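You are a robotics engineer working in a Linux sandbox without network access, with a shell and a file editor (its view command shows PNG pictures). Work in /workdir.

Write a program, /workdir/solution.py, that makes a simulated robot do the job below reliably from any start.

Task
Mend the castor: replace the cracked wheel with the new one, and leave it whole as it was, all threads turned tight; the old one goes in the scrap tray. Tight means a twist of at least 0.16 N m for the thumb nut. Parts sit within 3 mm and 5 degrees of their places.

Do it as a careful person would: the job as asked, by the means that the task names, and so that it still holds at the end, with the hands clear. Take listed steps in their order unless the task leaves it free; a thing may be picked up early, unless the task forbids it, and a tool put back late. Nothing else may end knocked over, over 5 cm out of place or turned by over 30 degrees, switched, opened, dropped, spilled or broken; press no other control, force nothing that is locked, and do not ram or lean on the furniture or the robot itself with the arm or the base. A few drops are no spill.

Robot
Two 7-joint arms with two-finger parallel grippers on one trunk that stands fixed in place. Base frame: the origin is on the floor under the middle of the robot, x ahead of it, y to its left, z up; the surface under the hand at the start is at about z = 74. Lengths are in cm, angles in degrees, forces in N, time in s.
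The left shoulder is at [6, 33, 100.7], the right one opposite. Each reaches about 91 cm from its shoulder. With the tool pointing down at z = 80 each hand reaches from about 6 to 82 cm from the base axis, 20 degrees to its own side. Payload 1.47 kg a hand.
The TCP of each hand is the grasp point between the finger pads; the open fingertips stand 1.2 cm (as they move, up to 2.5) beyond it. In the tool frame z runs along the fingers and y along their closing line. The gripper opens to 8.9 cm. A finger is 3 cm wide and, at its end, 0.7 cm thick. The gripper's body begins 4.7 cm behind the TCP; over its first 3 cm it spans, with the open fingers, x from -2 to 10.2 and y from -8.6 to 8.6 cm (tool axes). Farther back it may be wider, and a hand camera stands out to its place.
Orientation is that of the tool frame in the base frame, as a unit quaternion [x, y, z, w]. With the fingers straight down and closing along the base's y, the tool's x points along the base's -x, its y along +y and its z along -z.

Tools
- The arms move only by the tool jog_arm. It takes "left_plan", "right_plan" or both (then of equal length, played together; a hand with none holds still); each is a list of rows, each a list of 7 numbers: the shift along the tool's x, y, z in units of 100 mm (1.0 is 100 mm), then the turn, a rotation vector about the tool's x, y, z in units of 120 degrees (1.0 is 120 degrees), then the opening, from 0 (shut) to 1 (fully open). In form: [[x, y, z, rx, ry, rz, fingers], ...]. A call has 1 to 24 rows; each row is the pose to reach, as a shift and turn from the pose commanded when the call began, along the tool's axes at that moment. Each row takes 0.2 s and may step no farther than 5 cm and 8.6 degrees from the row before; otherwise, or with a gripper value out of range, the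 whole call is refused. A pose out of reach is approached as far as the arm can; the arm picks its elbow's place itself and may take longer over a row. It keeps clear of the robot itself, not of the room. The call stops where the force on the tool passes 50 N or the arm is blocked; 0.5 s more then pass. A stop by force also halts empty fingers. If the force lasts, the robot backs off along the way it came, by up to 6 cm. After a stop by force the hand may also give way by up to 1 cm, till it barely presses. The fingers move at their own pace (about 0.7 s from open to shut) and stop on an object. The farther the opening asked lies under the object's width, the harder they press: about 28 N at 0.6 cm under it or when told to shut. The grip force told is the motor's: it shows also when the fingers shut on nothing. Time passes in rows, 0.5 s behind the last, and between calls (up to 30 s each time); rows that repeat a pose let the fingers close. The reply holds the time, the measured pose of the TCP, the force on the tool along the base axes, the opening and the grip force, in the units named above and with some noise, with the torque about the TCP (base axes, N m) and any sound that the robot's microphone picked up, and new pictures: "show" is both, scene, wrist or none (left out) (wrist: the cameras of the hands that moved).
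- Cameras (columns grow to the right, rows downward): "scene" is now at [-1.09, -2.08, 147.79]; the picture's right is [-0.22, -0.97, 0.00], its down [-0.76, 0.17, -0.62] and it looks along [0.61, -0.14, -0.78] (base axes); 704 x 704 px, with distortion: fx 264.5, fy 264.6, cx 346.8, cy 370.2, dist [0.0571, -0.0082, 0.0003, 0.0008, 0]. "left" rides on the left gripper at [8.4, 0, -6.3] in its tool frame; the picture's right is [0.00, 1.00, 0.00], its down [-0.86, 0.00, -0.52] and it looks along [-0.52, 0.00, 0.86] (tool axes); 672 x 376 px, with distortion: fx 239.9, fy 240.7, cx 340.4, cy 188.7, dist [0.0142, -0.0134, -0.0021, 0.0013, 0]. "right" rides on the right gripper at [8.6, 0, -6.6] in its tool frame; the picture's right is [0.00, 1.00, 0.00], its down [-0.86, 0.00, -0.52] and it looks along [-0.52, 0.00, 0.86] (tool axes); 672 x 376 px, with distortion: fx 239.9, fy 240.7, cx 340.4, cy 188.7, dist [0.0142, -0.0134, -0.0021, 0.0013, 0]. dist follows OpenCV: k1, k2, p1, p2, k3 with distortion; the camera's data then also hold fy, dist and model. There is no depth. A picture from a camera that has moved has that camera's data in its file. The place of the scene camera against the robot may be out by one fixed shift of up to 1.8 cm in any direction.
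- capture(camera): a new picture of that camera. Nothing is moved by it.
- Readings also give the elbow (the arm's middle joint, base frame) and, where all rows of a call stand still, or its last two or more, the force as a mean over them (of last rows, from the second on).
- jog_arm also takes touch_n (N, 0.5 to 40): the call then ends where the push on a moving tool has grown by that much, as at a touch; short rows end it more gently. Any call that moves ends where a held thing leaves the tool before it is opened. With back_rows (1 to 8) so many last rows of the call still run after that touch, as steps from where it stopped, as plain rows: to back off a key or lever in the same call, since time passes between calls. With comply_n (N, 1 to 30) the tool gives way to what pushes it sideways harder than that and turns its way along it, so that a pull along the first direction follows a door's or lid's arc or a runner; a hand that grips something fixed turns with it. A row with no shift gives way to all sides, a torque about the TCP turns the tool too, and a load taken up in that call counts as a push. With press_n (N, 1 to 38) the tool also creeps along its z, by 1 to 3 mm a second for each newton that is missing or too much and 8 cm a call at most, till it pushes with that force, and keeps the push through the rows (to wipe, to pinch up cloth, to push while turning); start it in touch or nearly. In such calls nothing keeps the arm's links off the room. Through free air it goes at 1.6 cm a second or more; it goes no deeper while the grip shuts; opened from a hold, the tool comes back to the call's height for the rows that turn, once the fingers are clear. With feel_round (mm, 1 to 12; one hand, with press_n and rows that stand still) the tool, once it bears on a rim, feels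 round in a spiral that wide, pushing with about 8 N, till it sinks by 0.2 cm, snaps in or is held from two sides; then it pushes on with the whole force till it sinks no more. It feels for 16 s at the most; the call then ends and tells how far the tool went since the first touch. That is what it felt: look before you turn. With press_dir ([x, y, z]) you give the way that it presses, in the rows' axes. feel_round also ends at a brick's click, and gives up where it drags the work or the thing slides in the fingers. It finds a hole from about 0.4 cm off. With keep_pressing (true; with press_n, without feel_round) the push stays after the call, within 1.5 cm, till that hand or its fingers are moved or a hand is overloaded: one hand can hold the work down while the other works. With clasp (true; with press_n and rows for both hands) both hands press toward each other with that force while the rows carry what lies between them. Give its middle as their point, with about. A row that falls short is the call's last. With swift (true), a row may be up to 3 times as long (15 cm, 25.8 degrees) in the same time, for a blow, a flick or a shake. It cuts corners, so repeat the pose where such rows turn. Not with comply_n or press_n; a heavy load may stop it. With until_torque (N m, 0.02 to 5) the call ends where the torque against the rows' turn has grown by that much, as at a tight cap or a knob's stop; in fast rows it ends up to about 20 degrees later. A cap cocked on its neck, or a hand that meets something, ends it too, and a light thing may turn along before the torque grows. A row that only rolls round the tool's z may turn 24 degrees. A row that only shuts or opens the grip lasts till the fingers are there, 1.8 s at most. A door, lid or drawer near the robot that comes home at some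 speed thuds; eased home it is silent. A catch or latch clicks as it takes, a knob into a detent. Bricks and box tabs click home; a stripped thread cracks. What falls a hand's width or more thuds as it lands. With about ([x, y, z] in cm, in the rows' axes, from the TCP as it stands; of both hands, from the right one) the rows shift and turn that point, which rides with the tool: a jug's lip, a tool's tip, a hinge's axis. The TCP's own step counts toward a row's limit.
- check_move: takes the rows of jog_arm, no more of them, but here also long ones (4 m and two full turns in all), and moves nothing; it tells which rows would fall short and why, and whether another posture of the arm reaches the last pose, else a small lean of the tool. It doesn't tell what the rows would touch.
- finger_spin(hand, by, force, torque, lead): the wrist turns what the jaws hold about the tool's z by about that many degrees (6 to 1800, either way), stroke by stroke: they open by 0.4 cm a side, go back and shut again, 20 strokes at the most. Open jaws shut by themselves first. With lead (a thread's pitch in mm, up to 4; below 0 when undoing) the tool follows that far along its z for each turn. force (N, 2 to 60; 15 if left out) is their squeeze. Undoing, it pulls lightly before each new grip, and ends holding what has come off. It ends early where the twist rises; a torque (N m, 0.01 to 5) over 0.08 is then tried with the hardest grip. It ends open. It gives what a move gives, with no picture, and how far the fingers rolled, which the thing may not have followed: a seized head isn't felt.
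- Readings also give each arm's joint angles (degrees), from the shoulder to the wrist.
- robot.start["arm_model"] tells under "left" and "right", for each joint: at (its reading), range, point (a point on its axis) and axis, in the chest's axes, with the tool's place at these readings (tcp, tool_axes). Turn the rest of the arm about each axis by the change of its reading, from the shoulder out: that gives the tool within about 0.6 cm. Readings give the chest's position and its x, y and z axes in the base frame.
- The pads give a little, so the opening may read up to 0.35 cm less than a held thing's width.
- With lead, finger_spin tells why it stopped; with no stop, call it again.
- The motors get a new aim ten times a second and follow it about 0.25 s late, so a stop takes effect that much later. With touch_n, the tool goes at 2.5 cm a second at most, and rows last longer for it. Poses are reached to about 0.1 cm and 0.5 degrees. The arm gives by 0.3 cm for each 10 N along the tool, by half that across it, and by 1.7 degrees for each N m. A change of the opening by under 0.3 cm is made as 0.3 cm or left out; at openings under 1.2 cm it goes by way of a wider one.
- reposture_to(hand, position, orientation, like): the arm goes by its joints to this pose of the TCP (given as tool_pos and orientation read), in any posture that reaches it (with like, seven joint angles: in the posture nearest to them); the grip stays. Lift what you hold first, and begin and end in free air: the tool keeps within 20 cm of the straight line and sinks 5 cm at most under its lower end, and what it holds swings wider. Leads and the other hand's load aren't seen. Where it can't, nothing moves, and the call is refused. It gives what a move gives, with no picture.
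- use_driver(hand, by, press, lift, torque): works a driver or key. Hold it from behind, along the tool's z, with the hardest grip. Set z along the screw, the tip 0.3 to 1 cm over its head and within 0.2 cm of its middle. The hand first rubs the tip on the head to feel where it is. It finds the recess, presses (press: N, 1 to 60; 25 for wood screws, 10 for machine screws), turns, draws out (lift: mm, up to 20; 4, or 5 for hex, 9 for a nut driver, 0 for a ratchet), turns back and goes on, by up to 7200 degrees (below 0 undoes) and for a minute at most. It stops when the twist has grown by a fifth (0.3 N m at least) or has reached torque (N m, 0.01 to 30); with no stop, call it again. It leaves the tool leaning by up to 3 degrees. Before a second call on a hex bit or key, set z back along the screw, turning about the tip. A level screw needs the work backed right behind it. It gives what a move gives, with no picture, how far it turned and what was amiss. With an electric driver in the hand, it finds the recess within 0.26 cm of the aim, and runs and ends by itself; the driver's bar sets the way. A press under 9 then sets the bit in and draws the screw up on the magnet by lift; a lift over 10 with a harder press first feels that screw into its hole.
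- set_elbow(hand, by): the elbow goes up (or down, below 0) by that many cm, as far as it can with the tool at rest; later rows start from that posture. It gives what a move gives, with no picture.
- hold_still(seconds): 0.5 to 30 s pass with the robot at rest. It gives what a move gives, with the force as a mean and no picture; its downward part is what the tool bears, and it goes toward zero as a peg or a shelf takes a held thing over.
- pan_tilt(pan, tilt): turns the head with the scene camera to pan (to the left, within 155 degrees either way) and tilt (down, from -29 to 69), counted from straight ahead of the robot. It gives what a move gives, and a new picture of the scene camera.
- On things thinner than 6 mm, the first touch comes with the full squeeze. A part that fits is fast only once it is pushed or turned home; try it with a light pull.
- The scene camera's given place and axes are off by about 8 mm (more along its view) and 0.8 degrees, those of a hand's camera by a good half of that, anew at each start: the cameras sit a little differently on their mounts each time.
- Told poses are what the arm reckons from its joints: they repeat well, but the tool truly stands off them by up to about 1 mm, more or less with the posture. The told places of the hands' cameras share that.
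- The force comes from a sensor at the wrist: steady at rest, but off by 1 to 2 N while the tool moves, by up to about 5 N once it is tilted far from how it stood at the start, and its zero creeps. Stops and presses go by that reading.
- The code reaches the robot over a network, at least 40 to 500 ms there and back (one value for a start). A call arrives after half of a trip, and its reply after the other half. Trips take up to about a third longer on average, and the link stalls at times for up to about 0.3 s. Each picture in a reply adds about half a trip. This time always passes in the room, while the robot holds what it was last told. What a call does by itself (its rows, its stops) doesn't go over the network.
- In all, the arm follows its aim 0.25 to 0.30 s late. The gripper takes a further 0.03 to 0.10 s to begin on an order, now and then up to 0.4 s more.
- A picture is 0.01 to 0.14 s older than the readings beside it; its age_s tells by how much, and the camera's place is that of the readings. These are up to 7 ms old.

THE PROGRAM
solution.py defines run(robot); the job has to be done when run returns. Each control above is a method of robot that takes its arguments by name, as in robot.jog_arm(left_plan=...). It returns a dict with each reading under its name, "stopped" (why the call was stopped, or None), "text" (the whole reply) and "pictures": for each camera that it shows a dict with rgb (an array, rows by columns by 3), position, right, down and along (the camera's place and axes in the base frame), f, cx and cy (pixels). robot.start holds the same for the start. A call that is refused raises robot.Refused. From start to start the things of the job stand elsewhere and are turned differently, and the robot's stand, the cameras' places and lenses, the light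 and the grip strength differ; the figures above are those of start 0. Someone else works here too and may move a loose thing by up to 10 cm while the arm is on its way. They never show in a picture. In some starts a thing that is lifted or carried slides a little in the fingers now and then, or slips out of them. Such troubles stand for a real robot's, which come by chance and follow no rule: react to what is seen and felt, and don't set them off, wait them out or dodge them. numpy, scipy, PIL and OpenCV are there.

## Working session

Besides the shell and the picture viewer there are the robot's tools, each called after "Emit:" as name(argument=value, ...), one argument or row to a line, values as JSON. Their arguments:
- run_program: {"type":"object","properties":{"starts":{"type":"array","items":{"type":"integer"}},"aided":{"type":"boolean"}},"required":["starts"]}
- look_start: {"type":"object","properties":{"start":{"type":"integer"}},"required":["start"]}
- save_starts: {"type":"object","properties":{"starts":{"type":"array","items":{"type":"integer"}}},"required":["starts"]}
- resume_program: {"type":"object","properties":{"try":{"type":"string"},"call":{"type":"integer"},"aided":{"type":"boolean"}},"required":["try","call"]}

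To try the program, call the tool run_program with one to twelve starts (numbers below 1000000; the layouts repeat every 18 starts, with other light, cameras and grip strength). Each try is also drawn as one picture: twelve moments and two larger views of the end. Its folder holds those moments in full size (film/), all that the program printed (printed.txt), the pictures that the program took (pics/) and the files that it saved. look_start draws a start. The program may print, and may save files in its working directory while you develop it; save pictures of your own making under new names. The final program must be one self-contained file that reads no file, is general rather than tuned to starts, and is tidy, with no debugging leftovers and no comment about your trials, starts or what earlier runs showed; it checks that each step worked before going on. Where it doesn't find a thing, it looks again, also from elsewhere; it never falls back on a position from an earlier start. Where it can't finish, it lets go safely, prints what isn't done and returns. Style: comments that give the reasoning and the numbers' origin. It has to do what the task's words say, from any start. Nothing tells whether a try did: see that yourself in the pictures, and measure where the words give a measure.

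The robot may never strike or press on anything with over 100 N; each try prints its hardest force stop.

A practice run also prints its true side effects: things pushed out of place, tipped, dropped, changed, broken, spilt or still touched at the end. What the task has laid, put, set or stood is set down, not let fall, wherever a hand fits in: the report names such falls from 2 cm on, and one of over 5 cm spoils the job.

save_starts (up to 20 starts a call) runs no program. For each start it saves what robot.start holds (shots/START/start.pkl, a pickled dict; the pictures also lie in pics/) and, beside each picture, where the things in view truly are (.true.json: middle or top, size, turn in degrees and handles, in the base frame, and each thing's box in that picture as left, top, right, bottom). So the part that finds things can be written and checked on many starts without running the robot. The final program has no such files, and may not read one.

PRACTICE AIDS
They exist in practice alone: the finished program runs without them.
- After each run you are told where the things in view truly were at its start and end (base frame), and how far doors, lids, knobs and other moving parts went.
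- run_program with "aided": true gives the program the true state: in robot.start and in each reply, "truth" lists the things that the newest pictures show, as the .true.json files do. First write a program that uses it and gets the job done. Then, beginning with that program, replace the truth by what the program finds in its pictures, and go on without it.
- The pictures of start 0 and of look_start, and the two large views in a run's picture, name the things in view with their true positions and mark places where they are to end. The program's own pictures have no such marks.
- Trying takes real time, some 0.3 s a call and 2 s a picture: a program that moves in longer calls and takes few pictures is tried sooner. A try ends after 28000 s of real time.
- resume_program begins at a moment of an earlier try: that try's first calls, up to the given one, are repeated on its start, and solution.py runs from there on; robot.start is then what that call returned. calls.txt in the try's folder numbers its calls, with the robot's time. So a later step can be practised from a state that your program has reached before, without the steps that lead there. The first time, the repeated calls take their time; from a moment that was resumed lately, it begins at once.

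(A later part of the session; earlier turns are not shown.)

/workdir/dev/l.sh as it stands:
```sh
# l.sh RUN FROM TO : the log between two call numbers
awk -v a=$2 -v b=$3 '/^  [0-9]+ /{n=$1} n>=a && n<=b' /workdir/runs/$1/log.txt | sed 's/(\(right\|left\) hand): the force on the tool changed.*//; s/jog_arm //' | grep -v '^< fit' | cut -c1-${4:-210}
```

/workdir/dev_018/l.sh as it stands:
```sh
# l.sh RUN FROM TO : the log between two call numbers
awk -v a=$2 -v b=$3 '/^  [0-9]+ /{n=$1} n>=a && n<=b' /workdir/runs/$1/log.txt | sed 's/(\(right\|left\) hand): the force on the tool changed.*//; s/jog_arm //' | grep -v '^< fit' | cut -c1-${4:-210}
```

Emit:
run_program(
  starts=[34,36,37,38,39,40,41,42],
  aided=true,
)

```text
start 34: the program ran to its end; ended at 2292 s after 1135 calls; force stops 0; side effects: none; picture: runs/020_start34/film.png
truly, at the start (base frame, cm): new wheel middle [58.0, 24.5, 75.9], turned -115.0 degrees; brass collar middle [66.0, 5.0, 83.1], turned -90.0 degrees; thumb nut middle [66.0, 5.0, 84.4], turned -90.0 degrees; axle cap middle [66.0, 5.0, 86.5], turned -90.0 degrees; cracked wheel middle [66.0, 5.0, 80.7], turned -90.0 degrees; scrap tray top [76.5, -25.6, 74.4], turned -117.0 degrees
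truly, at the end (base frame, cm): axle spacer middle [66.0, 5.0, 78.2], turned -90.0 degrees; new wheel middle [58.0, 24.5, 75.9], turned -115.0 degrees; brass collar middle [42.4, 8.2, 74.5], turned -44.0 degrees; thumb nut middle [42.0, 4.4, 74.7], turned -123.0 degrees; axle cap middle [48.1, 1.0, 75.0], turned -58.0 degrees; cracked wheel middle [37.4, 20.6, 75.9], turned -86.0 degrees; scrap tray top [76.5, -25.6, 74.4], turned -117.0 degrees
Not done (the fingers shut to 1.85 cm, not on the cracked wheel): the cracked wheel isn't in the tray; the new wheel isn't fitted; the collar isn't fitted; the thumb nut isn't fitted; the cap isn't fitted
snags: 4 ['45 t=87.3 SNAG in put_down: the cap has left the fingers', '77 t=312.5 SNAG in put_down: the thumb nut has left the fingers', '106 t=361.0 SNAG in put_down: the collar has left the fingers', '402 t=915.7 SNAG in pick: the fingers shut to 1.85 cm, not on the cracked wheel'] cpu 110 elbow (114.3, 26) tilts [0, 0, 180, 90, 0]

start 36: the program ran to its end; ended at 979 s after 355 calls; force stops 0; side effects: none; picture: runs/020_start36/film.png
truly, at the start (base frame, cm): new wheel middle [47.6, 14.4, 75.9], turned -88.0 degrees; brass collar middle [66.0, -5.0, 83.1], turned -90.0 degrees; thumb nut middle [66.0, -5.0, 84.4], turned -90.0 degrees; axle cap middle [66.0, -5.0, 86.5], turned -90.0 degrees; cracked wheel middle [66.0, -5.0, 80.7], turned -90.0 degrees; scrap tray top [65.8, -37.2, 74.4], turned -71.0 degrees; scrap tray middle [65.8, -37.2, 75.5], turned -71.0 degrees
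truly, at the end (base frame, cm): new wheel middle [66.0, -5.0, 80.7], turned -112.0 degrees; brass collar middle [66.0, -5.0, 83.1], turned 133.0 degrees; thumb nut middle [66.0, -5.0, 84.4], turned -72.0 degrees; axle cap middle [66.0, -5.0, 86.5], turned -169.0 degrees; cracked wheel middle [65.7, -37.1, 76.3], turned -119.0 degrees; scrap tray top [65.8, -37.2, 74.4], turned -71.0 degrees; scrap tray middle [65.8, -37.2, 75.5], turned -71.0 degrees
Done: the castor is mended and the cracked wheel is in the tray.
snags: 3 ['41 t=89.7 SNAG in put_down: the cap has left the fingers', '70 t=319.7 SNAG in put_down: the thumb nut has left the fingers', '92 t=360.6 SNAG in put_down: the collar has left the fingers'] cpu 28 elbow (114.51, 28) tilts [0, 180, 0, 0, 0]

start 37: the program ran to its end; ended at 1492 s after 547 calls; force stops 0; side effects: none; picture: runs/020_start37/film.png
truly, at the start (base frame, cm): new wheel middle [67.7, 34.4, 75.9], turned -79.0 degrees; brass collar middle [66.0, 10.0, 83.1], turned -90.0 degrees; thumb nut middle [66.0, 10.0, 84.4], turned -90.0 degrees; axle cap middle [66.0, 10.0, 86.5], turned -90.0 degrees; cracked wheel middle [66.0, 10.0, 80.7], turned -90.0 degrees; scrap tray top [65.9, -26.3, 74.4], turned -100.0 degrees
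truly, at the end (base frame, cm): new wheel middle [66.1, 10.0, 80.7], turned -102.0 degrees; brass collar middle [66.0, 10.0, 83.1], turned -15.0 degrees; thumb nut middle [66.0, 10.0, 84.4], turned -100.0 degrees; axle cap middle [66.0, 10.0, 86.5], turned -115.0 degrees; cracked wheel middle [65.9, -26.3, 76.3], turned -140.0 degrees; scrap tray top [65.9, -26.3, 74.4], turned -100.0 degrees; scrap tray middle [65.9, -26.3, 75.5], turned -100.0 degrees
Done: the castor is mended and the cracked wheel is in the tray.
snags: 4 ['43 t=93.8 SNAG in put_down: the cap has left the fingers', '75 t=334.8 SNAG in put_down: the thumb nut has left the fingers', '99 t=380.2 SNAG in put_down: the collar has left the fingers', "286 t=803.8 SNAG in screw_down: the nut doesn't get tight"] cpu 45 elbow (114.19, 26) tilts [0, 0, 0, 0, 0]

start 38: the program ran to its end; ended at 1915 s after 729 calls; force stops 0; side effects: sw cap is still touched; sw scrap is still touched; picture: runs/020_start38/film.png
truly, at the start (base frame, cm): new wheel middle [62.3, 24.0, 75.9], turned -29.0 degrees; brass collar middle [61.0, -10.0, 83.1], turned -90.0 degrees; thumb nut middle [61.0, -10.0, 84.4], turned -90.0 degrees; axle cap middle [61.0, -10.0, 86.5], turned -90.0 degrees; cracked wheel middle [61.0, -10.0, 80.7], turned -90.0 degrees; scrap tray top [50.3, -43.8, 74.4], turned -85.0 degrees; scrap tray middle [50.3, -43.8, 75.5], turned -85.0 degrees
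truly, at the end (base frame, cm): axle spacer middle [61.0, -10.0, 78.2], turned -90.0 degrees; new wheel middle [61.0, -10.0, 80.7], turned -88.0 degrees; brass collar middle [61.0, -10.0, 83.1], turned -55.0 degrees; thumb nut middle [61.0, -10.0, 84.4], turned 98.0 degrees; axle cap middle [43.9, -22.0, 76.6], turned -165.0 degrees; cracked wheel middle [50.5, -43.9, 76.3], turned -126.0 degrees; scrap tray top [50.3, -43.9, 74.4], turned -85.0 degrees; scrap tray middle [50.3, -43.9, 75.5], turned -85.0 degrees; leaflet middle [88.5, -13.6, 87.3], turned -82.0 degrees
Not done (something is in the way of the cap): the cap isn't fitted
snags: 28 ['43 t=92.2 SNAG in put_down: the cap has left the fingers', '72 t=330.4 SNAG in put_down: the thumb nut has left the fingers', '94 t=375.0 SNAG in put_down: the collar has left the fingers', "205 t=597.3 SNAG in reach_for: the right hand didn't get to [ 30. -27.  93.]"] cpu 41 elbow (88.4, 204) tilts [0, 180, 0, 90, 0]

start 39: the program ran to its end; ended at 1779 s after 698 calls; force stops 0; side effects: sw cap is still touched; picture: runs/020_start39/film.png
truly, at the start (base frame, cm): new wheel middle [60.1, 16.4, 75.9], turned -167.0 degrees; brass collar middle [61.0, -5.0, 83.1], turned -90.0 degrees; thumb nut middle [61.0, -5.0, 84.4], turned -90.0 degrees; axle cap middle [61.0, -5.0, 86.5], turned -90.0 degrees; cracked wheel middle [61.0, -5.0, 80.7], turned -90.0 degrees; scrap tray top [47.9, -34.2, 74.4], turned -115.0 degrees; scrap tray middle [47.9, -34.2, 75.5], turned -115.0 degrees
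truly, at the end (base frame, cm): axle spacer middle [61.0, -5.0, 78.2], turned -90.0 degrees; new wheel middle [61.0, -5.0, 80.7], turned 145.0 degrees; thumb nut middle [61.0, -5.0, 84.4], turned -105.0 degrees; axle cap middle [45.2, -15.6, 76.6], turned -156.0 degrees; cracked wheel middle [48.1, -35.5, 76.3], turned -124.0 degrees; scrap tray top [48.0, -34.2, 74.4], turned -115.0 degrees; scrap tray middle [48.0, -34.2, 75.5], turned -115.0 degrees; leaflet middle [85.9, -8.8, 87.3], turned -79.0 degrees
Not done (something is in the way of the cap): the cap isn't fitted
snags: 29 ['43 t=87.6 SNAG in put_down: the cap has left the fingers', '73 t=330.6 SNAG in put_down: the thumb nut has left the fingers', '100 t=377.7 SNAG in put_down: the collar has left the fingers', "317 t=824.1 SNAG in screw_down: the nut doesn't get tight"] cpu 42 elbow (117.1, 24) tilts [0, 180, 0, 91, 0]

start 40: the program ran to its end; ended at 1012 s after 370 calls; force stops 0; side effects: none; picture: runs/020_start40/film.png
truly, at the start (base frame, cm): new wheel middle [58.0, 24.0, 75.9], turned 97.0 degrees; brass collar middle [61.0, 0.0, 83.1], turned -90.0 degrees; thumb nut middle [61.0, 0.0, 84.4], turned -90.0 degrees; axle cap middle [61.0, 0.0, 86.5], turned -90.0 degrees; cracked wheel middle [61.0, 0.0, 80.7], turned -90.0 degrees; scrap tray top [58.1, -31.5, 74.4], turned -100.0 degrees; scrap tray middle [58.1, -31.5, 75.5], turned -100.0 degrees
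truly, at the end (base frame, cm): axle spacer middle [61.1, 0.0, 78.2], turned -90.0 degrees; new wheel middle [61.0, 0.0, 80.7], turned 50.0 degrees; brass collar middle [61.0, 0.0, 83.1], turned 105.0 degrees; thumb nut middle [61.0, 0.0, 84.4], turned -89.0 degrees; axle cap middle [61.0, 0.0, 86.5], turned -79.0 degrees; cracked wheel middle [58.1, -31.5, 76.3], turned -119.0 degrees; scrap tray top [58.1, -31.5, 74.4], turned -100.0 degrees; scrap tray middle [58.1, -31.5, 75.5], turned -100.0 degrees; lid middle [93.0, -56.0, 89.3], turned -105.0 degrees
Done: the castor is mended and the cracked wheel is in the tray.
snags: 3 ['43 t=85.7 SNAG in put_down: the cap has left the fingers', '73 t=328.0 SNAG in put_down: the thumb nut has left the fingers', '95 t=369.4 SNAG in put_down: the collar has left the fingers'] cpu 30 elbow (116.99, 88) tilts [0, 0, 0, 0, 0]

start 41: the program ran to its end; ended at 1730 s after 655 calls; force stops 0; side effects: sw worn is still touched; sw cap is still touched; picture: runs/020_start41/film.png
truly, at the start (base frame, cm): new wheel middle [64.1, 17.9, 75.9], turned -100.0 degrees; brass collar middle [66.0, -5.0, 83.1], turned -90.0 degrees; thumb nut middle [66.0, -5.0, 84.4], turned -90.0 degrees; axle cap middle [66.0, -5.0, 86.5], turned -90.0 degrees; cracked wheel middle [66.0, -5.0, 80.7], turned -90.0 degrees; scrap tray top [52.8, -32.0, 74.4], turned -123.0 degrees; scrap tray middle [52.8, -32.0, 75.5], turned -123.0 degrees
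truly, at the end (base frame, cm): axle spacer middle [66.0, -5.0, 78.2], turned -90.0 degrees; new wheel middle [66.0, -5.0, 80.7], turned -151.0 degrees; brass collar middle [66.0, -5.0, 83.1], turned -151.0 degrees; thumb nut middle [66.0, -5.0, 84.4], turned -75.0 degrees; axle cap middle [46.5, -14.6, 76.8], turned -177.0 degrees; cracked wheel middle [53.8, -33.6, 76.3], turned -115.0 degrees; scrap tray top [53.3, -32.2, 74.4], turned -124.0 degrees; scrap tray middle [53.3, -32.2, 75.5], turned -124.0 degrees
Not done (something is in the way of the cap): the cap isn't fitted
snags: 30 ['41 t=87.3 SNAG in put_down: the cap has left the fingers', '70 t=320.4 SNAG in put_down: the thumb nut has left the fingers', '96 t=366.8 SNAG in put_down: the collar has left the fingers', "285 t=772.8 SNAG in screw_down: the nut doesn't get tight"] cpu 35 elbow (114.4, 28) tilts [0, 180, 0, 91, 0]

start 42: the program ran to its end; ended at 1433 s after 579 calls; force stops 0; side effects: none; picture: runs/020_start42/film.png
truly, at the start (base frame, cm): new wheel middle [64.4, 33.8, 75.9], turned -23.0 degrees; brass collar middle [66.0, -5.0, 83.1], turned -90.0 degrees; thumb nut middle [66.0, -5.0, 84.4], turned -90.0 degrees; axle cap middle [66.0, -5.0, 86.5], turned -90.0 degrees; cracked wheel middle [66.0, -5.0, 80.7], turned -90.0 degrees; scrap tray top [63.0, -36.1, 74.4], turned -110.0 degrees
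truly, at the end (base frame, cm): axle spacer middle [66.0, -5.0, 78.2], turned -88.0 degrees; new wheel middle [66.0, -5.0, 80.7], turned -80.0 degrees; brass collar middle [66.0, -5.0, 83.1], turned 115.0 degrees; thumb nut middle [66.0, -5.0, 84.4], turned -53.0 degrees; axle cap middle [66.0, -5.0, 86.5], turned 38.0 degrees; cracked wheel middle [63.1, -36.1, 76.3], turned -118.0 degrees; scrap tray top [63.1, -36.2, 74.4], turned -110.0 degrees; scrap tray middle [63.1, -36.2, 75.5], turned -110.0 degrees
Done: the castor is mended and the cracked wheel is in the tray.
snags: 4 ['41 t=84.3 SNAG in put_down: the cap has left the fingers', '70 t=314.7 SNAG in put_down: the thumb nut has left the fingers', '96 t=358.9 SNAG in put_down: the collar has left the fingers', "275 t=718.7 SNAG in screw_down: the nut doesn't get tight"] cpu 51 elbow (114.19, 28) tilts [0, 180, 0, 0, 0]
```

```bash
cd /workdir; sh dev/l.sh 020_start34 120 260 200 | grep -E "^>|^<|HOLD|SEEN|SNAG|stopped|spin|repost" | grep -v -E "spot|locate|reach_for" | cut -c1-170 | head -90
```

```text
SEEN 120 collar Pose([42.36, 8.16, 74.48],tilt 0.0 yaw -0) share 0.86 err [-0.04, -0.04, -0.02] true [42.4, 8.2, 74.5] tilt 0
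< find = left
> scrap()
> fetch(cracked wheel, right, None)
> pick(left, cracked wheel, None)
> plan_grip(left, cracked wheel, None)
< plan_grip = Pose([65.99, 4.97, 83.88],tilt 180.0 yaw -115)
> draw_off(left)
> put_away(left)
> put_down(left, [39.99, -10.53, 73.93])
HOLD 129 cracked wheel ok=True  hold [-0.02, 3.25, -0.03] est Pose([40.02, -10.47, 89.59],tilt 0.3 yaw 38) err [0.02, 0.03, -0.01] true tilt 0
  133 414.5 l {'touch_n': 3.0} p[39.96, -10.55, 79.12] F[0.2, -0.4, -1.4] w3.56 g27.7 J[22, 34, 34, 108, -26, 46, -73] ["stopped in row 7 
> let_go(left)
< fetch = False
< step = False
> step()
> scrap()
> find_tray()
> fetch(cracked wheel, right, [76.41, -25.52, 74.33])
> find(cracked wheel, right)
SEEN 149 cracked wheel Pose([39.97, -10.58, 75.83],tilt 0.0 yaw 0) share 0.95 err [-0.03, 0.02, -0.07] true [40.0, -10.6, 75.9] tilt 0
< find = right
> pick(right, cracked wheel, [76.41, -25.52, 74.33])
> plan_grip(right, cracked wheel, [76.41, -25.52, 74.33])
< plan_grip = Pose([39.97, -10.58, 79.08],tilt 180.0 yaw 123)
HOLD 155 cracked wheel ok=True fresh hold [-0.07, 3.29, -0.41] est Pose([40.0, -10.62, 75.85],tilt 0.2 yaw -57) err [-0.0, -0.02, -0.05] true tilt 0
> put_away(right)
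> put_down(right, [37.49, 20.47, 73.93])
HOLD 160 cracked wheel ok=True  hold [-0.06, 3.27, -0.38] est Pose([37.49, 20.48, 89.37],tilt 0.1 yaw -31) err [-0.01, -0.02, -0.03] true tilt 0
  164 472.7 r {'touch_n': 3.0} p[37.52, 20.48, 79.14] F[0.1, 0.6, -1.5] w3.56 g27.7 J[37, 45, 29, 88, -25, 54, -76] ["stopped in row 7 
> let_go(right)
< fetch = False
< step = False
> step()
> scrap()
> find_tray()
> fetch(cracked wheel, right, [76.4, -25.54, 74.33])
> find(cracked wheel, right)
SEEN 180 cracked wheel Pose([37.53, 20.48, 75.83],tilt 0.0 yaw 0) share 0.95 err [-0.07, -0.02, -0.07] true [37.6, 20.5, 75.9] tilt 0
< find = right
> pick(right, cracked wheel, [76.4, -25.54, 74.33])
> plan_grip(right, cracked wheel, [76.4, -25.54, 74.33])
< plan_grip = Pose([37.53, 20.48, 79.08],tilt 180.0 yaw 149)
HOLD 186 cracked wheel ok=True fresh hold [-0.01, 3.25, 0.13] est Pose([37.56, 20.43, 75.83],tilt 0.1 yaw -30) err [0.06, -0.07, -0.07] true tilt 0
> put_away(right)
> put_down(right, [39.99, -10.53, 73.93])
HOLD 191 cracked wheel ok=True  hold [-0.01, 3.23, 0.11] est Pose([39.89, -10.48, 89.44],tilt 0.1 yaw -56) err [-0.01, 0.02, -0.06] true tilt 0
  195 533.3 r {'touch_n': 3.0} p[39.95, -10.5, 79.12] F[0.4, 0.5, -1.6] w3.56 g27.9 J[18, 7, 15, 142, -4, 31, -87] ["stopped in row 7 
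> let_go(right)
< fetch = False
< step = False
> step()
> scrap()
> find_tray()
> fetch(cracked wheel, right, [76.4, -25.53, 74.33])
> find(cracked wheel, right)
SEEN 211 cracked wheel Pose([39.94, -10.49, 75.83],tilt 0.0 yaw 0) share 0.94 err [-0.06, 0.01, -0.07] true [40.0, -10.5, 75.9] tilt 0
< find = right
> pick(right, cracked wheel, [76.4, -25.53, 74.33])
> plan_grip(right, cracked wheel, [76.4, -25.53, 74.33])
< plan_grip = Pose([39.94, -10.49, 79.08],tilt 180.0 yaw 124)
HOLD 217 cracked wheel ok=True fresh hold [-0.03, 3.23, -0.08] est Pose([39.96, -10.53, 75.84],tilt 0.1 yaw -56) err [0.06, -0.03, -0.06] true tilt 0
> put_away(right)
> put_down(right, [37.49, 20.47, 73.93])
HOLD 222 cracked wheel ok=True  hold [-0.02, 3.22, 0.02] est Pose([37.49, 20.47, 89.41],tilt 0.2 yaw -31) err [-0.01, -0.03, -0.09] true tilt 0
  226 590.9 r {'touch_n': 3.0} p[37.55, 20.53, 79.09] F[0.6, 0.6, -1.3] w3.56 g27.7 J[41, 44, 24, 88, -21, 53, -78] ["stopped in row 8 
> let_go(right)
< fetch = False
< step = False
> step()
> scrap()
> find_tray()
> fetch(cracked wheel, right, [76.39, -25.54, 74.33])
> find(cracked wheel, right)
SEEN 242 cracked wheel Pose([37.49, 20.55, 75.83],tilt 0.0 yaw -0) share 0.87 err [-0.01, -0.05, -0.07] true [37.5, 20.6, 75.9] tilt 0
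< find = right
> pick(right, cracked wheel, [76.39, -25.54, 74.33])
> plan_grip(right, cracked wheel, [76.39, -25.54, 74.33])
< plan_grip = Pose([37.49, 20.55, 79.08],tilt 180.0 yaw 150)
HOLD 248 cracked wheel ok=True fresh hold [-0.05, 3.31, 0.12] est Pose([37.59, 20.55, 75.84],tilt 0.2 yaw -30) err [0.09, -0.05, -0.06] true tilt 0
> put_away(right)
> put_down(right, [39.99, -10.53, 73.93])
HOLD 253 cracked wheel ok=True  hold [-0.04, 3.29, 0.21] est Pose([40.0, -10.49, 89.41],tilt 0.1 yaw -56) err [-0.0, 0.01, -0.09] true tilt 0
  257 652.2 r {'touch_n': 3.0} p[39.98, -10.5, 79.14] F[0.2, 0.5, -2.1] w3.56 g27.6 J[26, 7, 8, 142, -2, 31, -88] ["stopped in row 8 
> let_go(right)
< fetch = False
< step = False
> step()
```

```bash
cd /workdir; sh dev/l.sh 020_start38 198 208 250 | grep -v "^      T"; grep -n SNAG runs/020_start38/log.txt | cut -c1-120 | head -8
```

```text
  198 584.3 r  p[40.4, -17.08, 92.77] F[0.2, 0.3, -0.8] w8.84 g0.0 J[13, -15, 12, 139, 4, 56, -148] 
  199 585.5 r  p[40.43, -17.16, 89.51] F[0.0, 0.5, -0.1] w8.84 g0.2 J[13, -12, 12, 142, 4, 50, -148] 
  200 586.5 r {'show': 'wrist'} p[40.44, -17.17, 89.53] F[-0.1, 0.1, -0.3] w8.84 g0.0 J[13, -12, 12, 142, 4, 50, -148] 
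< spot = ([40.74, -17.07, 74.56])
  201 589.0 r  p[40.79, -17.03, 89.5] F[0.2, 0.1, -0.7] w8.84 g0.0 J[8, -11, 17, 141, 4, 50, -93] 
  202 589.9 r {'show': 'wrist'} p[40.79, -17.03, 89.51] F[0.4, 0.2, 0.0] w8.84 g0.0 J[8, -11, 17, 141, 4, 50, -93] 
SEEN 202 collar Pose([40.35, -17.15, 75.27],tilt 89.9 yaw 22) share 0.83 err [0.05, 0.05, -0.03] true [40.3, -17.2, 75.3] tilt 90
< locate = Pose([40.35, -17.15, 75.27],tilt 89.9 yaw 22)
< find = right
> pick(right, collar, [61.02, -9.94, 80.67])
> plan_grip(right, collar, [61.02, -9.94, 80.67])
< plan_grip = Pose([39.04, -18.42, 76.89],tilt 120.0 yaw 44)
> reach_for(right, collar, Pose([39.04, -18.42, 76.89],tilt 120.0 yaw 44))
  203 591.9 r  p[40.76, -17.05, 92.81] F[0.1, 0.1, 0.2] w8.84 g0.0 J[8, -15, 16, 138, 5, 56, -94] 
  204 596.3 r  p[32.4, -25.01, 92.81] F[0.4, -0.4, -0.7] w4.55 g0.0 J[29, -115, -87, 181, -69, 68, -29] ['right hand out of reach, approached as far as the arm can: row 10 (row 10: joint 2, 4 at its end (1 is at the shoulder); short by 0.4 cm and 2.0
  205 597.3 r  p[32.41, -25.11, 92.85] F[0.6, -0.4, -0.9] w4.55 g0.1 J[28, -115, -88, 181, -69, 68, -29] ['right hand out of reach, approached as far as the arm can: row 1 (row 1: joint 2, 4 at its end (1 is at the shoulder); short by 0.9 cm and 5.0 
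!! 205 t=597.3 SNAG in reach_for: the right hand didn't get to [ 30. -27.  93.]
> back_off()
  206 598.5 l  p[54.11, 49.86, 106.11] F[0.4, 0.4, 0.1] w8.87 g0.0 J[8, 7, -29, 94, 3, 80, -92] 
  207 599.9 r  p[32.42, -25.11, 92.85] F[0.5, -0.4, -0.8] w6.35 g0.1 J[28, -115, -88, 181, -69, 68, -29] 
> step()
  208 602.7 r  p[53.98, -50.1, 106.03] F[-0.1, 0.2, -0.4] w8.87 g0.0 J[97, -55, -74, 90, -54, 103, -54] 
> untwist(right)
87:!! 43 t=92.2 SNAG in put_down: the cap has left the fingers
143:!! 72 t=330.4 SNAG in put_down: the thumb nut has left the fingers
189:!! 94 t=375.0 SNAG in put_down: the collar has left the fingers
452:!! 205 t=597.3 SNAG in reach_for: the right hand didn't get to [ 30. -27.  93.]
654:!! 293 t=768.0 SNAG in pick: the fingers shut to 0.0 cm, not on the thumb nut
769:!! 350 t=925.8 SNAG in screw_down: the nut doesn't get tight
1142:!! 520 t=1427.2 SNAG in put_down: something is in the way of the cap
1163:!! 530 t=1450.4 SNAG in put_down: something is in the way of the cap
```

```bash
cd /workdir; sh dev/l.sh 020_start38 282 312 220 | grep -v -E "spot|locate"; for s in 36 37 39 40 41 42; do grep SNAG runs/020_start$s/log.txt | grep -v "way of the cap" | tail -n +4 | cut -c1-120; done; sh dev/l.sh 020_start34 396 403 200
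```

```text
  282 744.6 pan_tilt None 
      T new wheel [61.0, -10.0, 80.7] 0; brass col [61.0, -10.0, 83.1] 180; thumb nut [44.4, -24.2, 74.7] 180; axle cap [41.5, -13.7, 74.9] 180; cracked w [50.4, -43.8, 76.3] 0
> fasten()
> put_on(thumb nut)
> fetch(thumb nut, right, [61.02, -9.94, 80.67])
> find(thumb nut, right)
  283 747.7 r  p[44.46, -24.04, 92.77] F[0.7, 0.4, -0.4] w8.87 g0.1 J[-22, -14, 34, 136, 9, 56, -152] 
  284 748.9 r  p[44.44, -24.06, 89.56] F[0.1, 0.4, -0.2] w8.87 g0.1 J[-22, -11, 34, 139, 7, 50, -151] 
  285 749.8 r {'show': 'wrist'} p[44.44, -24.04, 89.55] F[0.2, 0.2, -0.5] w8.87 g0.1 J[-22, -11, 34, 139, 8, 50, -151] 
      T new wheel [61.0, -10.0, 80.7] 0; brass col [61.0, -10.0, 83.1] 180; thumb nut [44.4, -24.2, 74.7] 180; axle cap [41.5, -13.7, 74.9] 180; cracked w [50.4, -43.8, 76.3] 0
  286 752.4 r  p[44.61, -24.04, 89.49] F[0.0, 0.3, -0.2] w8.87 g0.1 J[-29, -11, 41, 138, 9, 50, -97] 
  287 753.3 r {'show': 'wrist'} p[44.61, -24.05, 89.48] F[0.3, 0.4, -0.5] w8.87 g0.0 J[-29, -11, 41, 138, 9, 50, -97] 
      T new wheel [61.0, -10.0, 80.7] 0; brass col [61.0, -10.0, 83.1] 180; thumb nut [44.4, -24.2, 74.7] 180; axle cap [41.5, -13.7, 74.9] 180; cracked w [50.4, -43.8, 76.3] 0
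SEEN 287 thumb nut Pose([44.49, -24.07, 74.71],tilt 0.0 yaw 0) share 0.94 err [0.09, 0.13, 0.01] true [44.4, -24.2, 74.7] tilt 180
< find = right
> pick(right, thumb nut, [61.02, -9.94, 80.67])
> plan_grip(right, thumb nut, [61.02, -9.94, 80.67])
< plan_grip = Pose([44.49, -24.07, 76.61],tilt 180.0 yaw 103)
> reach_for(right, thumb nut, Pose([44.49, -24.07, 76.61],tilt 180.0 yaw 103))
  288 755.9 r  p[44.56, -24.06, 92.88] F[0.1, 0.3, -0.3] w8.87 g0.1 J[-28, -15, 39, 136, 11, 57, -99] 
  289 757.1 r  p[44.53, -24.02, 90.59] F[0.2, 0.3, -0.2] w5.4 g0.1 J[-28, -12, 40, 138, 10, 52, -98] 
  290 760.3 r {'touch_n': 4} p[44.52, -24.02, 84.64] F[0.2, 0.1, -0.2] w5.4 g0.0 J[-28, -4, 41, 142, 5, 40, -94] 
  291 763.4 r {'touch_n': 4} p[44.53, -24.05, 79.06] F[0.4, 0.5, -0.2] w5.4 g0.0 J[-27, 7, 40, 144, -9, 31, -83] 
  292 766.2 r {'touch_n': 3.0} p[44.53, -24.06, 76.57] F[-0.3, 0.4, -0.5] w5.4 g0.0 J[-28, 13, 39, 144, -18, 27, -77] 
< reach_for = [-0.0, -0.0, 14.0]
  293 768.0 r  p[44.53, -24.06, 76.58] F[0.0, 0.4, -0.3] w0.0 g20.3 J[-28, 13, 39, 144, -18, 27, -77] 
!! 293 t=768.0 SNAG in pick: the fingers shut to 0.0 cm, not on the thumb nut
> back_off()
  294 769.1 l  p[54.15, 49.85, 106.11] F[0.0, 0.0, -0.6] w8.87 g0.0 J[8, 7, -29, 94, 3, 80, -92] 
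  295 770.5 r  p[44.53, -24.06, 76.58] F[0.1, 0.1, -0.3] w1.8 g0.0 J[-28, 13, 39, 144, -18, 27, -77] 
  296 774.6 r {'touch_n': 15} p[44.53, -24.09, 84.98] F[0.4, 0.2, -0.5] w1.8 g0.1 J[-30, -5, 44, 142, 5, 41, -94] 
  297 778.8 r {'touch_n': 15} p[44.47, -24.13, 92.77] F[0.0, 0.5, -0.4] w1.8 g0.1 J[-28, -15, 39, 136, 11, 56, -99] 
> step()
  298 781.4 r  p[53.99, -50.13, 105.87] F[0.4, 0.4, -0.5] w8.87 g0.1 J[-44, 7, 26, 94, -3, 80, -88] 
  299 782.6 pan_tilt None 
      T new wheel [61.0, -10.0, 80.7] 0; brass col [61.0, -10.0, 83.1] 180; thumb nut [49.3, -19.3, 74.7] 180; axle cap [41.5, -13.7, 74.9] 180; cracked w [50.4, -43.8, 76.3] 0
> find(thumb nut, right)
  300 785.7 r  p[44.56, -24.05, 92.79] F[0.1, 0.4, -0.4] w8.87 g0.0 J[-26, -14, 37, 135, 10, 57, -153] 
  301 786.9 r  p[44.54, -24.08, 89.56] F[0.3, 0.2, -0.2] w8.87 g0.0 J[-26, -11, 38, 138, 8, 51, -152] 
  302 787.9 r {'show': 'wrist'} p[44.53, -24.09, 89.53] F[0.1, 0.5, -0.4] w8.87 g0.0 J[-26, -11, 38, 138, 8, 50, -152] 
      T new wheel [61.0, -10.0, 80.7] 0; brass col [61.0, -10.0, 83.1] 180; thumb nut [49.3, -19.3, 74.7] 180; axle cap [41.5, -13.7, 74.9] 180; cracked w [50.4, -43.8, 76.3] 0
  303 789.0 r  p[44.53, -24.04, 92.83] F[0.2, 0.5, -0.2] w8.87 g0.0 J[-25, -14, 36, 136, 10, 56, -153] 
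  304 790.2 r  p[49.6, -19.05, 92.82] F[0.2, 0.4, -0.3] w8.87 g0.1 J[-23, 0, 41, 123, 0, 56, -145] 
  305 791.4 r  p[49.54, -19.07, 89.5] F[0.5, 0.3, -0.3] w8.87 g0.1 J[-23, 4, 41, 126, -3, 51, -143] 
  306 792.4 r {'show': 'wrist'} p[49.54, -19.09, 89.51] F[0.2, 0.4, -0.1] w8.87 g0.0 J[-23, 3, 41, 126, -3, 51, -143] 
      T new wheel [61.0, -10.0, 80.7] 0; brass col [61.0, -10.0, 83.1] 180; thumb nut [49.3, -19.3, 74.7] 180; axle cap [41.5, -13.7, 74.9] 180; cracked w [50.4, -43.8, 76.3] 0
  307 794.9 r  p[49.62, -19.12, 89.5] F[0.1, 0.3, -0.4] w8.87 g0.1 J[-20, 4, 38, 126, -3, 51, -88] 
  308 795.9 r {'show': 'wrist'} p[49.62, -19.12, 89.5] F[0.0, 0.5, -0.8] w8.87 g0.0 J[-20, 4, 38, 126, -3, 51, -88] 
      T new wheel [61.0, -10.0, 80.7] 0; brass col [61.0, -10.0, 83.1] 180; thumb nut [49.3, -19.3, 74.7] 180; axle cap [41.5, -13.7, 74.9] 180; cracked w [50.4, -43.8, 76.3] 0
SEEN 308 thumb nut Pose([49.4, -19.17, 74.71],tilt 0.0 yaw -0) share 0.89 err [0.1, 0.13, 0.01] true [49.3, -19.3, 74.7] tilt 180
< find = right
> fasten()
> put_on(thumb nut)
> fetch(thumb nut, right, [61.02, -9.94, 80.67])
> find(thumb nut, right)
  309 799.1 r  p[49.43, -19.23, 89.49] F[0.2, 0.3, -0.5] w8.87 g0.1 J[-20, 3, 38, 127, -2, 51, -143] 
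  310 800.0 r {'show': 'wrist'} p[49.42, -19.22, 89.49] F[0.2, 0.3, -0.2] w8.87 g0.2 J[-20, 3, 38, 127, -2, 51, -143] 
      T new wheel [61.0, -10.0, 80.7] 0; brass col [61.0, -10.0, 83.1] 180; thumb nut [49.3, -19.3, 74.7] 180; axle cap [41.5, -13.7, 74.9] 180; cracked w [50.4, -43.8, 76.3] 0
  311 802.5 r  p[49.48, -19.15, 89.53] F[0.2, 0.4, -0.5] w8.87 g0.3 J[-18, 3, 36, 126, -2, 51, -88] 
  312 803.6 r {'show': 'wrist'} p[49.48, -19.16, 89.52] F[0.3, 0.1, -0.6] w8.87 g0.1 J[-18, 3, 36, 126, -2, 51, -88] 
      T new wheel [61.0, -10.0, 80.7] 0; brass col [61.0, -10.0, 83.1] 180; thumb nut [49.3, -19.3, 74.7] 180; axle cap [41.5, -13.7, 74.9] 180; cracked w [50.4, -43.8, 76.3] 0
SEEN 312 thumb nut Pose([49.41, -19.17, 74.71],tilt 0.0 yaw -0) share 0.90 err [0.11, 0.13, 0.01] true [49.3, -19.3, 74.7] tilt 180
< find = right
> pick(right, thumb nut, [61.02, -9.94, 80.67])
> plan_grip(right, thumb nut, [61.02, -9.94, 80.67])
< plan_grip = Pose([49.41, -19.17, 76.61],tilt 180.0 yaw -102)
> reach_for(right, thumb nut, Pose([49.41, -19.17, 76.61],tilt 180.0 yaw -102))
!! 286 t=803.8 SNAG in screw_down: the nut doesn't get tight
!! 317 t=824.1 SNAG in screw_down: the nut doesn't get tight
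!! 394 t=991.9 SNAG in pick: the fingers shut to 0.0 cm, not on the thumb nut
!! 285 t=772.8 SNAG in screw_down: the nut doesn't get tight
!! 275 t=718.7 SNAG in screw_down: the nut doesn't get tight
  396 902.9 r  p[39.66, -10.57, 89.45] F[0.4, 0.4, 0.4] w8.88 g0.0 J[31, -7, 3, 137, 1, 50, -91] 
  397 903.7 r {'show': 'wrist'} p[39.67, -10.57, 89.45] F[0.5, 0.6, 0.4] w8.88 g0.1 J[31, -7, 3, 137, 1, 50, -91] 
      T new wheel [58.0, 24.5, 75.9] 0; brass col [42.4, 8.2, 74.5] 0; thumb nut [42.0, 4.4, 74.7] 180; axle cap [48.1, 1.0, 75.0] 90; cracked w [40.0, -10.5, 75.9] 0
< spot = ([39.61, -10.34, 75.83])
SEEN 397 cracked wheel Pose([39.99, -10.51, 75.83],tilt 0.0 yaw 0) share 0.94 err [-0.01, -0.01, -0.07] true [40.0, -10.5, 75.9] tilt 0
< locate = Pose([39.99, -10.51, 75.83],tilt 0.0 yaw 0)
< find = right
> pick(right, cracked wheel, [76.4, -25.54, 74.33])
> plan_grip(right, cracked wheel, [76.4, -25.54, 74.33])
< plan_grip = Pose([39.99, -10.51, 79.08],tilt 180.0 yaw 123)
> reach_for(right, cracked wheel, Pose([39.99, -10.51, 79.08],tilt 180.0 yaw 123))
  398 905.7 r  p[39.65, -10.59, 92.74] F[0.5, 0.8, 0.2] w8.88 g0.1 J[31, -10, 3, 134, 1, 55, -91] 
  399 906.7 r  p[39.99, -10.51, 90.94] F[0.4, 0.7, 0.6] w5.4 g0.1 J[31, -8, 3, 135, 1, 52, -90] 
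  400 911.3 r {'touch_n': 4} p[39.98, -10.51, 81.58] F[0.3, 0.5, 0.6] w5.4 g0.1 J[30, 3, 3, 141, 0, 36, -90] 
  401 914.1 r {'touch_n': 3.0} p[40.02, -10.49, 79.22] F[0.2, 0.5, 1.1] w5.4 g0.0 J[30, 7, 3, 142, 0, 31, -90] ["stopped in row 10 
< reach_for = [-0.0, -0.0, 11.85]
  402 915.7 r  p[40.15, -10.36, 79.59] F[0.1, 0.5, 6.9] w1.85 g28.2 J[30, 6, 3, 142, 0, 31, -90] 
!! 402 t=915.7 SNAG in pick: the fingers shut to 1.85 cm, not on the cracked wheel
> back_off()
  403 916.7 l  p[54.26, 49.91, 105.89] F[-0.3, -0.4, 0.2] w8.88 g0.0 J[-23, 6, 4, 94, 0, 79, -90] 
```

```bash
cd /workdir; wc -l dev/p*.py; cat dev/p2_hand.py
```

```text
  452 dev/p1_vision.py
  198 dev/p2_hand.py
  724 dev/p3_job.py
 1374 total


# -------------------------------------------------------------------------- hands

FULL_OPEN = 8.88
DOWN = Rotation.from_quat([0, 1, 0, 0])
ROLL = 90.0          # The usual turn of the hand against its arm; the wrist stops at 5 and 355.
LEANS = (-60, 30)    # Beyond these the wrist, or the camera's side, would meet the table.
REACH = 69.0         # From the shoulder, seen from above, with the fingers straight down.


def tip_length(opening):
    """How far the fingertips stand beyond the TCP, as felt on the table."""
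    return float(np.interp(opening, [2.1, 3.6, 5.0, 7.0, 8.9], [2.5, 2.45, 2.3, 1.88, 1.2]))


def between(a, b, share):
    return Pose(a.at + share * (b.at - a.at),
                a.rot * Rotation.from_rotvec(share * (a.rot.inv() * b.rot).as_rotvec()))


def hold_of(tool, pose):
    """How a part sits between the pads: its middle's x and z in tool axes, and its
    swing, which is the lean that the tool needs for the part to be upright."""
    back = tool.rot.inv()
    (x, _, z), axis = back.apply(pose.at - tool.at), back.apply(pose.axis)
    by_its_ends = abs(axis[1]) > 0.7
    return np.array([x, z, 90 if by_its_ends else np.degrees(np.arctan2(-axis[0], -axis[2]))])


def leftover(hold):
    """How far from upright a part so held stays when the tool leans all it can."""
    return abs(hold[2] - np.clip(hold[2], *LEANS))


def held_pose(tool, hold):
    return Pose(tool.place(np.array([hold[0], 0, hold[1]])), tool.rot * turn([0, 1, 0], hold[2] + 180))


class Hand:
    """One arm with its gripper and camera, moved to poses in the base frame."""

    def __init__(self, robot, name):
        start = robot.start
        self.robot, self.name = robot, name
        self.side = 1 if name == "left" else -1
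        self.shoulder = np.add(start["chest position"], start["arm_model"][name]["point"][0])
        self.part = self.hold = None  # What it holds, and how.
        self.read(start)
        self.aim, self.opening = self.pose, self.width
        view = View(self.pictures[name])
        self.mount = np.append(view.told_axes.inv().apply(view.at - self.pose.at), np.zeros(3))

    def read(self, reply):
        self.pose = Pose(np.array(reply[self.name + "_tool_pos"], float),
                         Rotation.from_quat(reply[self.name + "_orientation"]))
        self.force = np.array(reply[self.name + "_contact_force"], float)
        self.width = reply[self.name + "_gripper_width"]
        self.joints = reply[self.name + "_joint angles"]
        self.text, self.pictures = reply["text"], reply.get("pictures")

    def look(self):
        """A picture at rest.  The camera is placed from the TCP, as its told place has
        an offset of its own."""
        self.jog([self.aim], show="wrist")
        return View(self.pictures[self.name], self.pose.at, self.mount)

    @property
    def carried(self):
        return held_pose(self.pose, self.hold)

    @property
    def has_lost(self):
        return self.part is not None and self.width < self.part.width - 0.6

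    @property
    def twisted(self):
        """A far lean can bend the wrist through straight, and then it runs into its stops."""
        return self.joints[5] < 0 or abs(self.joints[4]) > 120

    def bearing(self, point):
        return heading(point - self.shoulder)

    def facing(self, point, roll=ROLL, lean=0.0):
        """Fingers down at this point, turned by roll against the arm (at 0 the camera is
        on the shoulder's side), and leaning so as to lower the camera's side."""
        return turn(UP, self.bearing(point) + self.side * roll) * turn([0, -1, 0], lean) * DOWN

    def roll(self, pose):
        return self.side * (heading(pose.rot.apply([0, 1, 0])) - 90 - self.bearing(pose.at)) % 360

    def reaches(self, pose):
        """From arm_model: the wrist's middle is 24.7 behind the TCP and 7.6 nearer
        the shoulder.  The arm counts as stretched when it is 64.3 from the shoulder."""
        arm = pose.at - 24.7 * pose.axis - self.shoulder
        outward = unit(arm - (arm @ pose.axis) * pose.axis)
        return np.linalg.norm(arm - 7.6 * outward) < 64.0

    def jog(self, poses, **how):
        """Run through these poses in one call.  Tells whether it was stopped."""
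        first, last, back = self.aim, poses[-1], self.aim.rot.inv()
        rows = [[*back.apply(pose.at - first.at) / 10, *(back * pose.rot).as_rotvec(degrees=True) / 120,
                 min(1.0, self.opening / FULL_OPEN)] for pose in poses]
        reply = self.robot.jog_arm(**{self.name + "_plan": np.array(rows).tolist()}, **how)
        self.read(reply)
        # Rows count from the commanded pose, which no reading tells, so it is tracked here.
        way = last.at - first.at
        if "on the row's line" in self.text and way @ way > 1e-6:
            self.aim = between(first, last, (self.pose.at - first.at) @ way / (way @ way))
        elif reply["stopped"] or "out of reach" in self.text:
            self.aim = self.pose
        elif np.linalg.norm(self.force) < 3:
            # Unloaded, the tool hunts by 0.5 mm round its aim: trust each reading a little.
            self.aim = between(last, self.pose, 0.3 if np.linalg.norm(last.at - self.pose.at) < 0.3 else 1)
        else:
            self.aim = last
        if self.has_lost:
            raise Snag(f"the {self.part.name} has left the fingers")
        return bool(reply["stopped"])

    def follow(self, poses, **how):
        return any(self.jog(piece, **how) for piece in np.array_split(poses, -(-len(poses) // 20)))

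    def move(self, point, rot=None, speed=20.0, rest=1, **how):
        """Go straight to a pose at speed cm/s.  Tells whether the move was stopped."""
        first, goal = self.aim, Pose(np.array(point, float), self.aim.rot if rot is None else rot)
        angle = np.degrees((first.rot.inv() * goal.rot).magnitude())
        count = int(np.ceil(max(np.linalg.norm(goal.at - first.at) / (0.2 * speed), angle / 8, 1)))
        return self.follow([between(first, goal, k / count) for k in range(1, count + 1)] + [goal] * rest, **how)

    def go(self, point, rot=None, **how):
        """A move through free air, which has to arrive.  Falling short puts the aim right,
        so that is worth a second try."""
        for _ in range(2):
            if self.move(point, rot, **how):
                break
            if np.linalg.norm(self.pose.at - point) < 0.6:
                return
        raise Snag(f"the {self.name} hand didn't get to {np.round(point)}")

    def roll_to(self, roll):
        """Turn on the spot, by the way that doesn't cross the wrist's stop."""
        wound = self.joints[6] + 180
        angle = roll - wound - ((self.roll(self.aim) - wound + 180) % 360 - 180)
        steps = np.linspace(0, self.side * angle, int(abs(angle) / 8) + 2)[1:]
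        self.follow([Pose(self.aim.at, turn(UP, step) * self.aim.rot) for step in steps])

    def touch(self, shift, newtons=3.0, speed=1.0):
        """Move by shift, ending at a touch; tells whether there was one.  A stop comes
        0.25 s late, which at 1 cm/s adds 6 N."""
        return self.move(self.aim.at + shift, speed=speed, touch_n=newtons)

    def press(self, newtons, **how):
        """Push straight down with this force for a second, then take the push off.
        Out at the castor the arm gives by 0.75 cm for each 10 N."""
        rot = self.aim.rot
        self.jog([self.aim] * 5, press_n=newtons, press_dir=rot.inv().apply(-UP).tolist(), **how)
        self.aim = Pose(self.pose.at - 0.075 * self.force[2] * UP, rot)
        self.move(self.pose.at)

    def open(self, opening):
        self.part, self.opening = None, opening
        self.jog([self.aim] * 2)

    def grip(self, part, pose):
        """Shut the fingers on a part; its width tells whether it is there."""
        self.opening = 0.0
        self.jog([self.aim] * 3)
        if abs(self.width - part.width) > 0.35:
            raise Snag(f"the fingers shut to {self.width} cm, not on the {part.name}")
        self.part, self.hold = part, hold_of(self.pose, pose)

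    def spin(self, degrees, **how):
        self.read(self.robot.finger_spin(hand=self.name, by=degrees, force=20,
                                         lead=PITCH if degrees > 0 else -PITCH, **how))
        self.aim, self.opening = self.pose, self.width

    def check_hold(self, fresh=False):
        """See how the part sits in the fingers, and tell whether it shows there.  One camera
        is a poor judge of depth, so the likely change is tried first: in a fresh grip the
        part is off to the side if at all, and a carried one slides with its weight."""
        view, shape = self.look(), self.part.held_shape
        down = self.pose.rot.inv().apply(-UP)
        changes = np.array([[down[0], down[2], 0], [down[2], -down[0], 0], [0, 0, 1]])

        def refit(spread):
            x, share = fit([view], lambda x: [(shape, held_pose(self.pose, self.hold + x @ changes))],
                           np.zeros(3), spread, (16, 8, 4, 2))
            return self.hold + x @ changes, share

        hold, share = refit([0.01, 0.5, 0.5] if fresh else [0.5, 0.01, 0.5])
        if share < 0.7:
            other, better = refit([0.5, 0.5, 8])
            if better > max(0.6, share + 0.15):
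                hold, share = other, better
        if share > 0.4:
            self.hold = hold
        return share > 0.4
```

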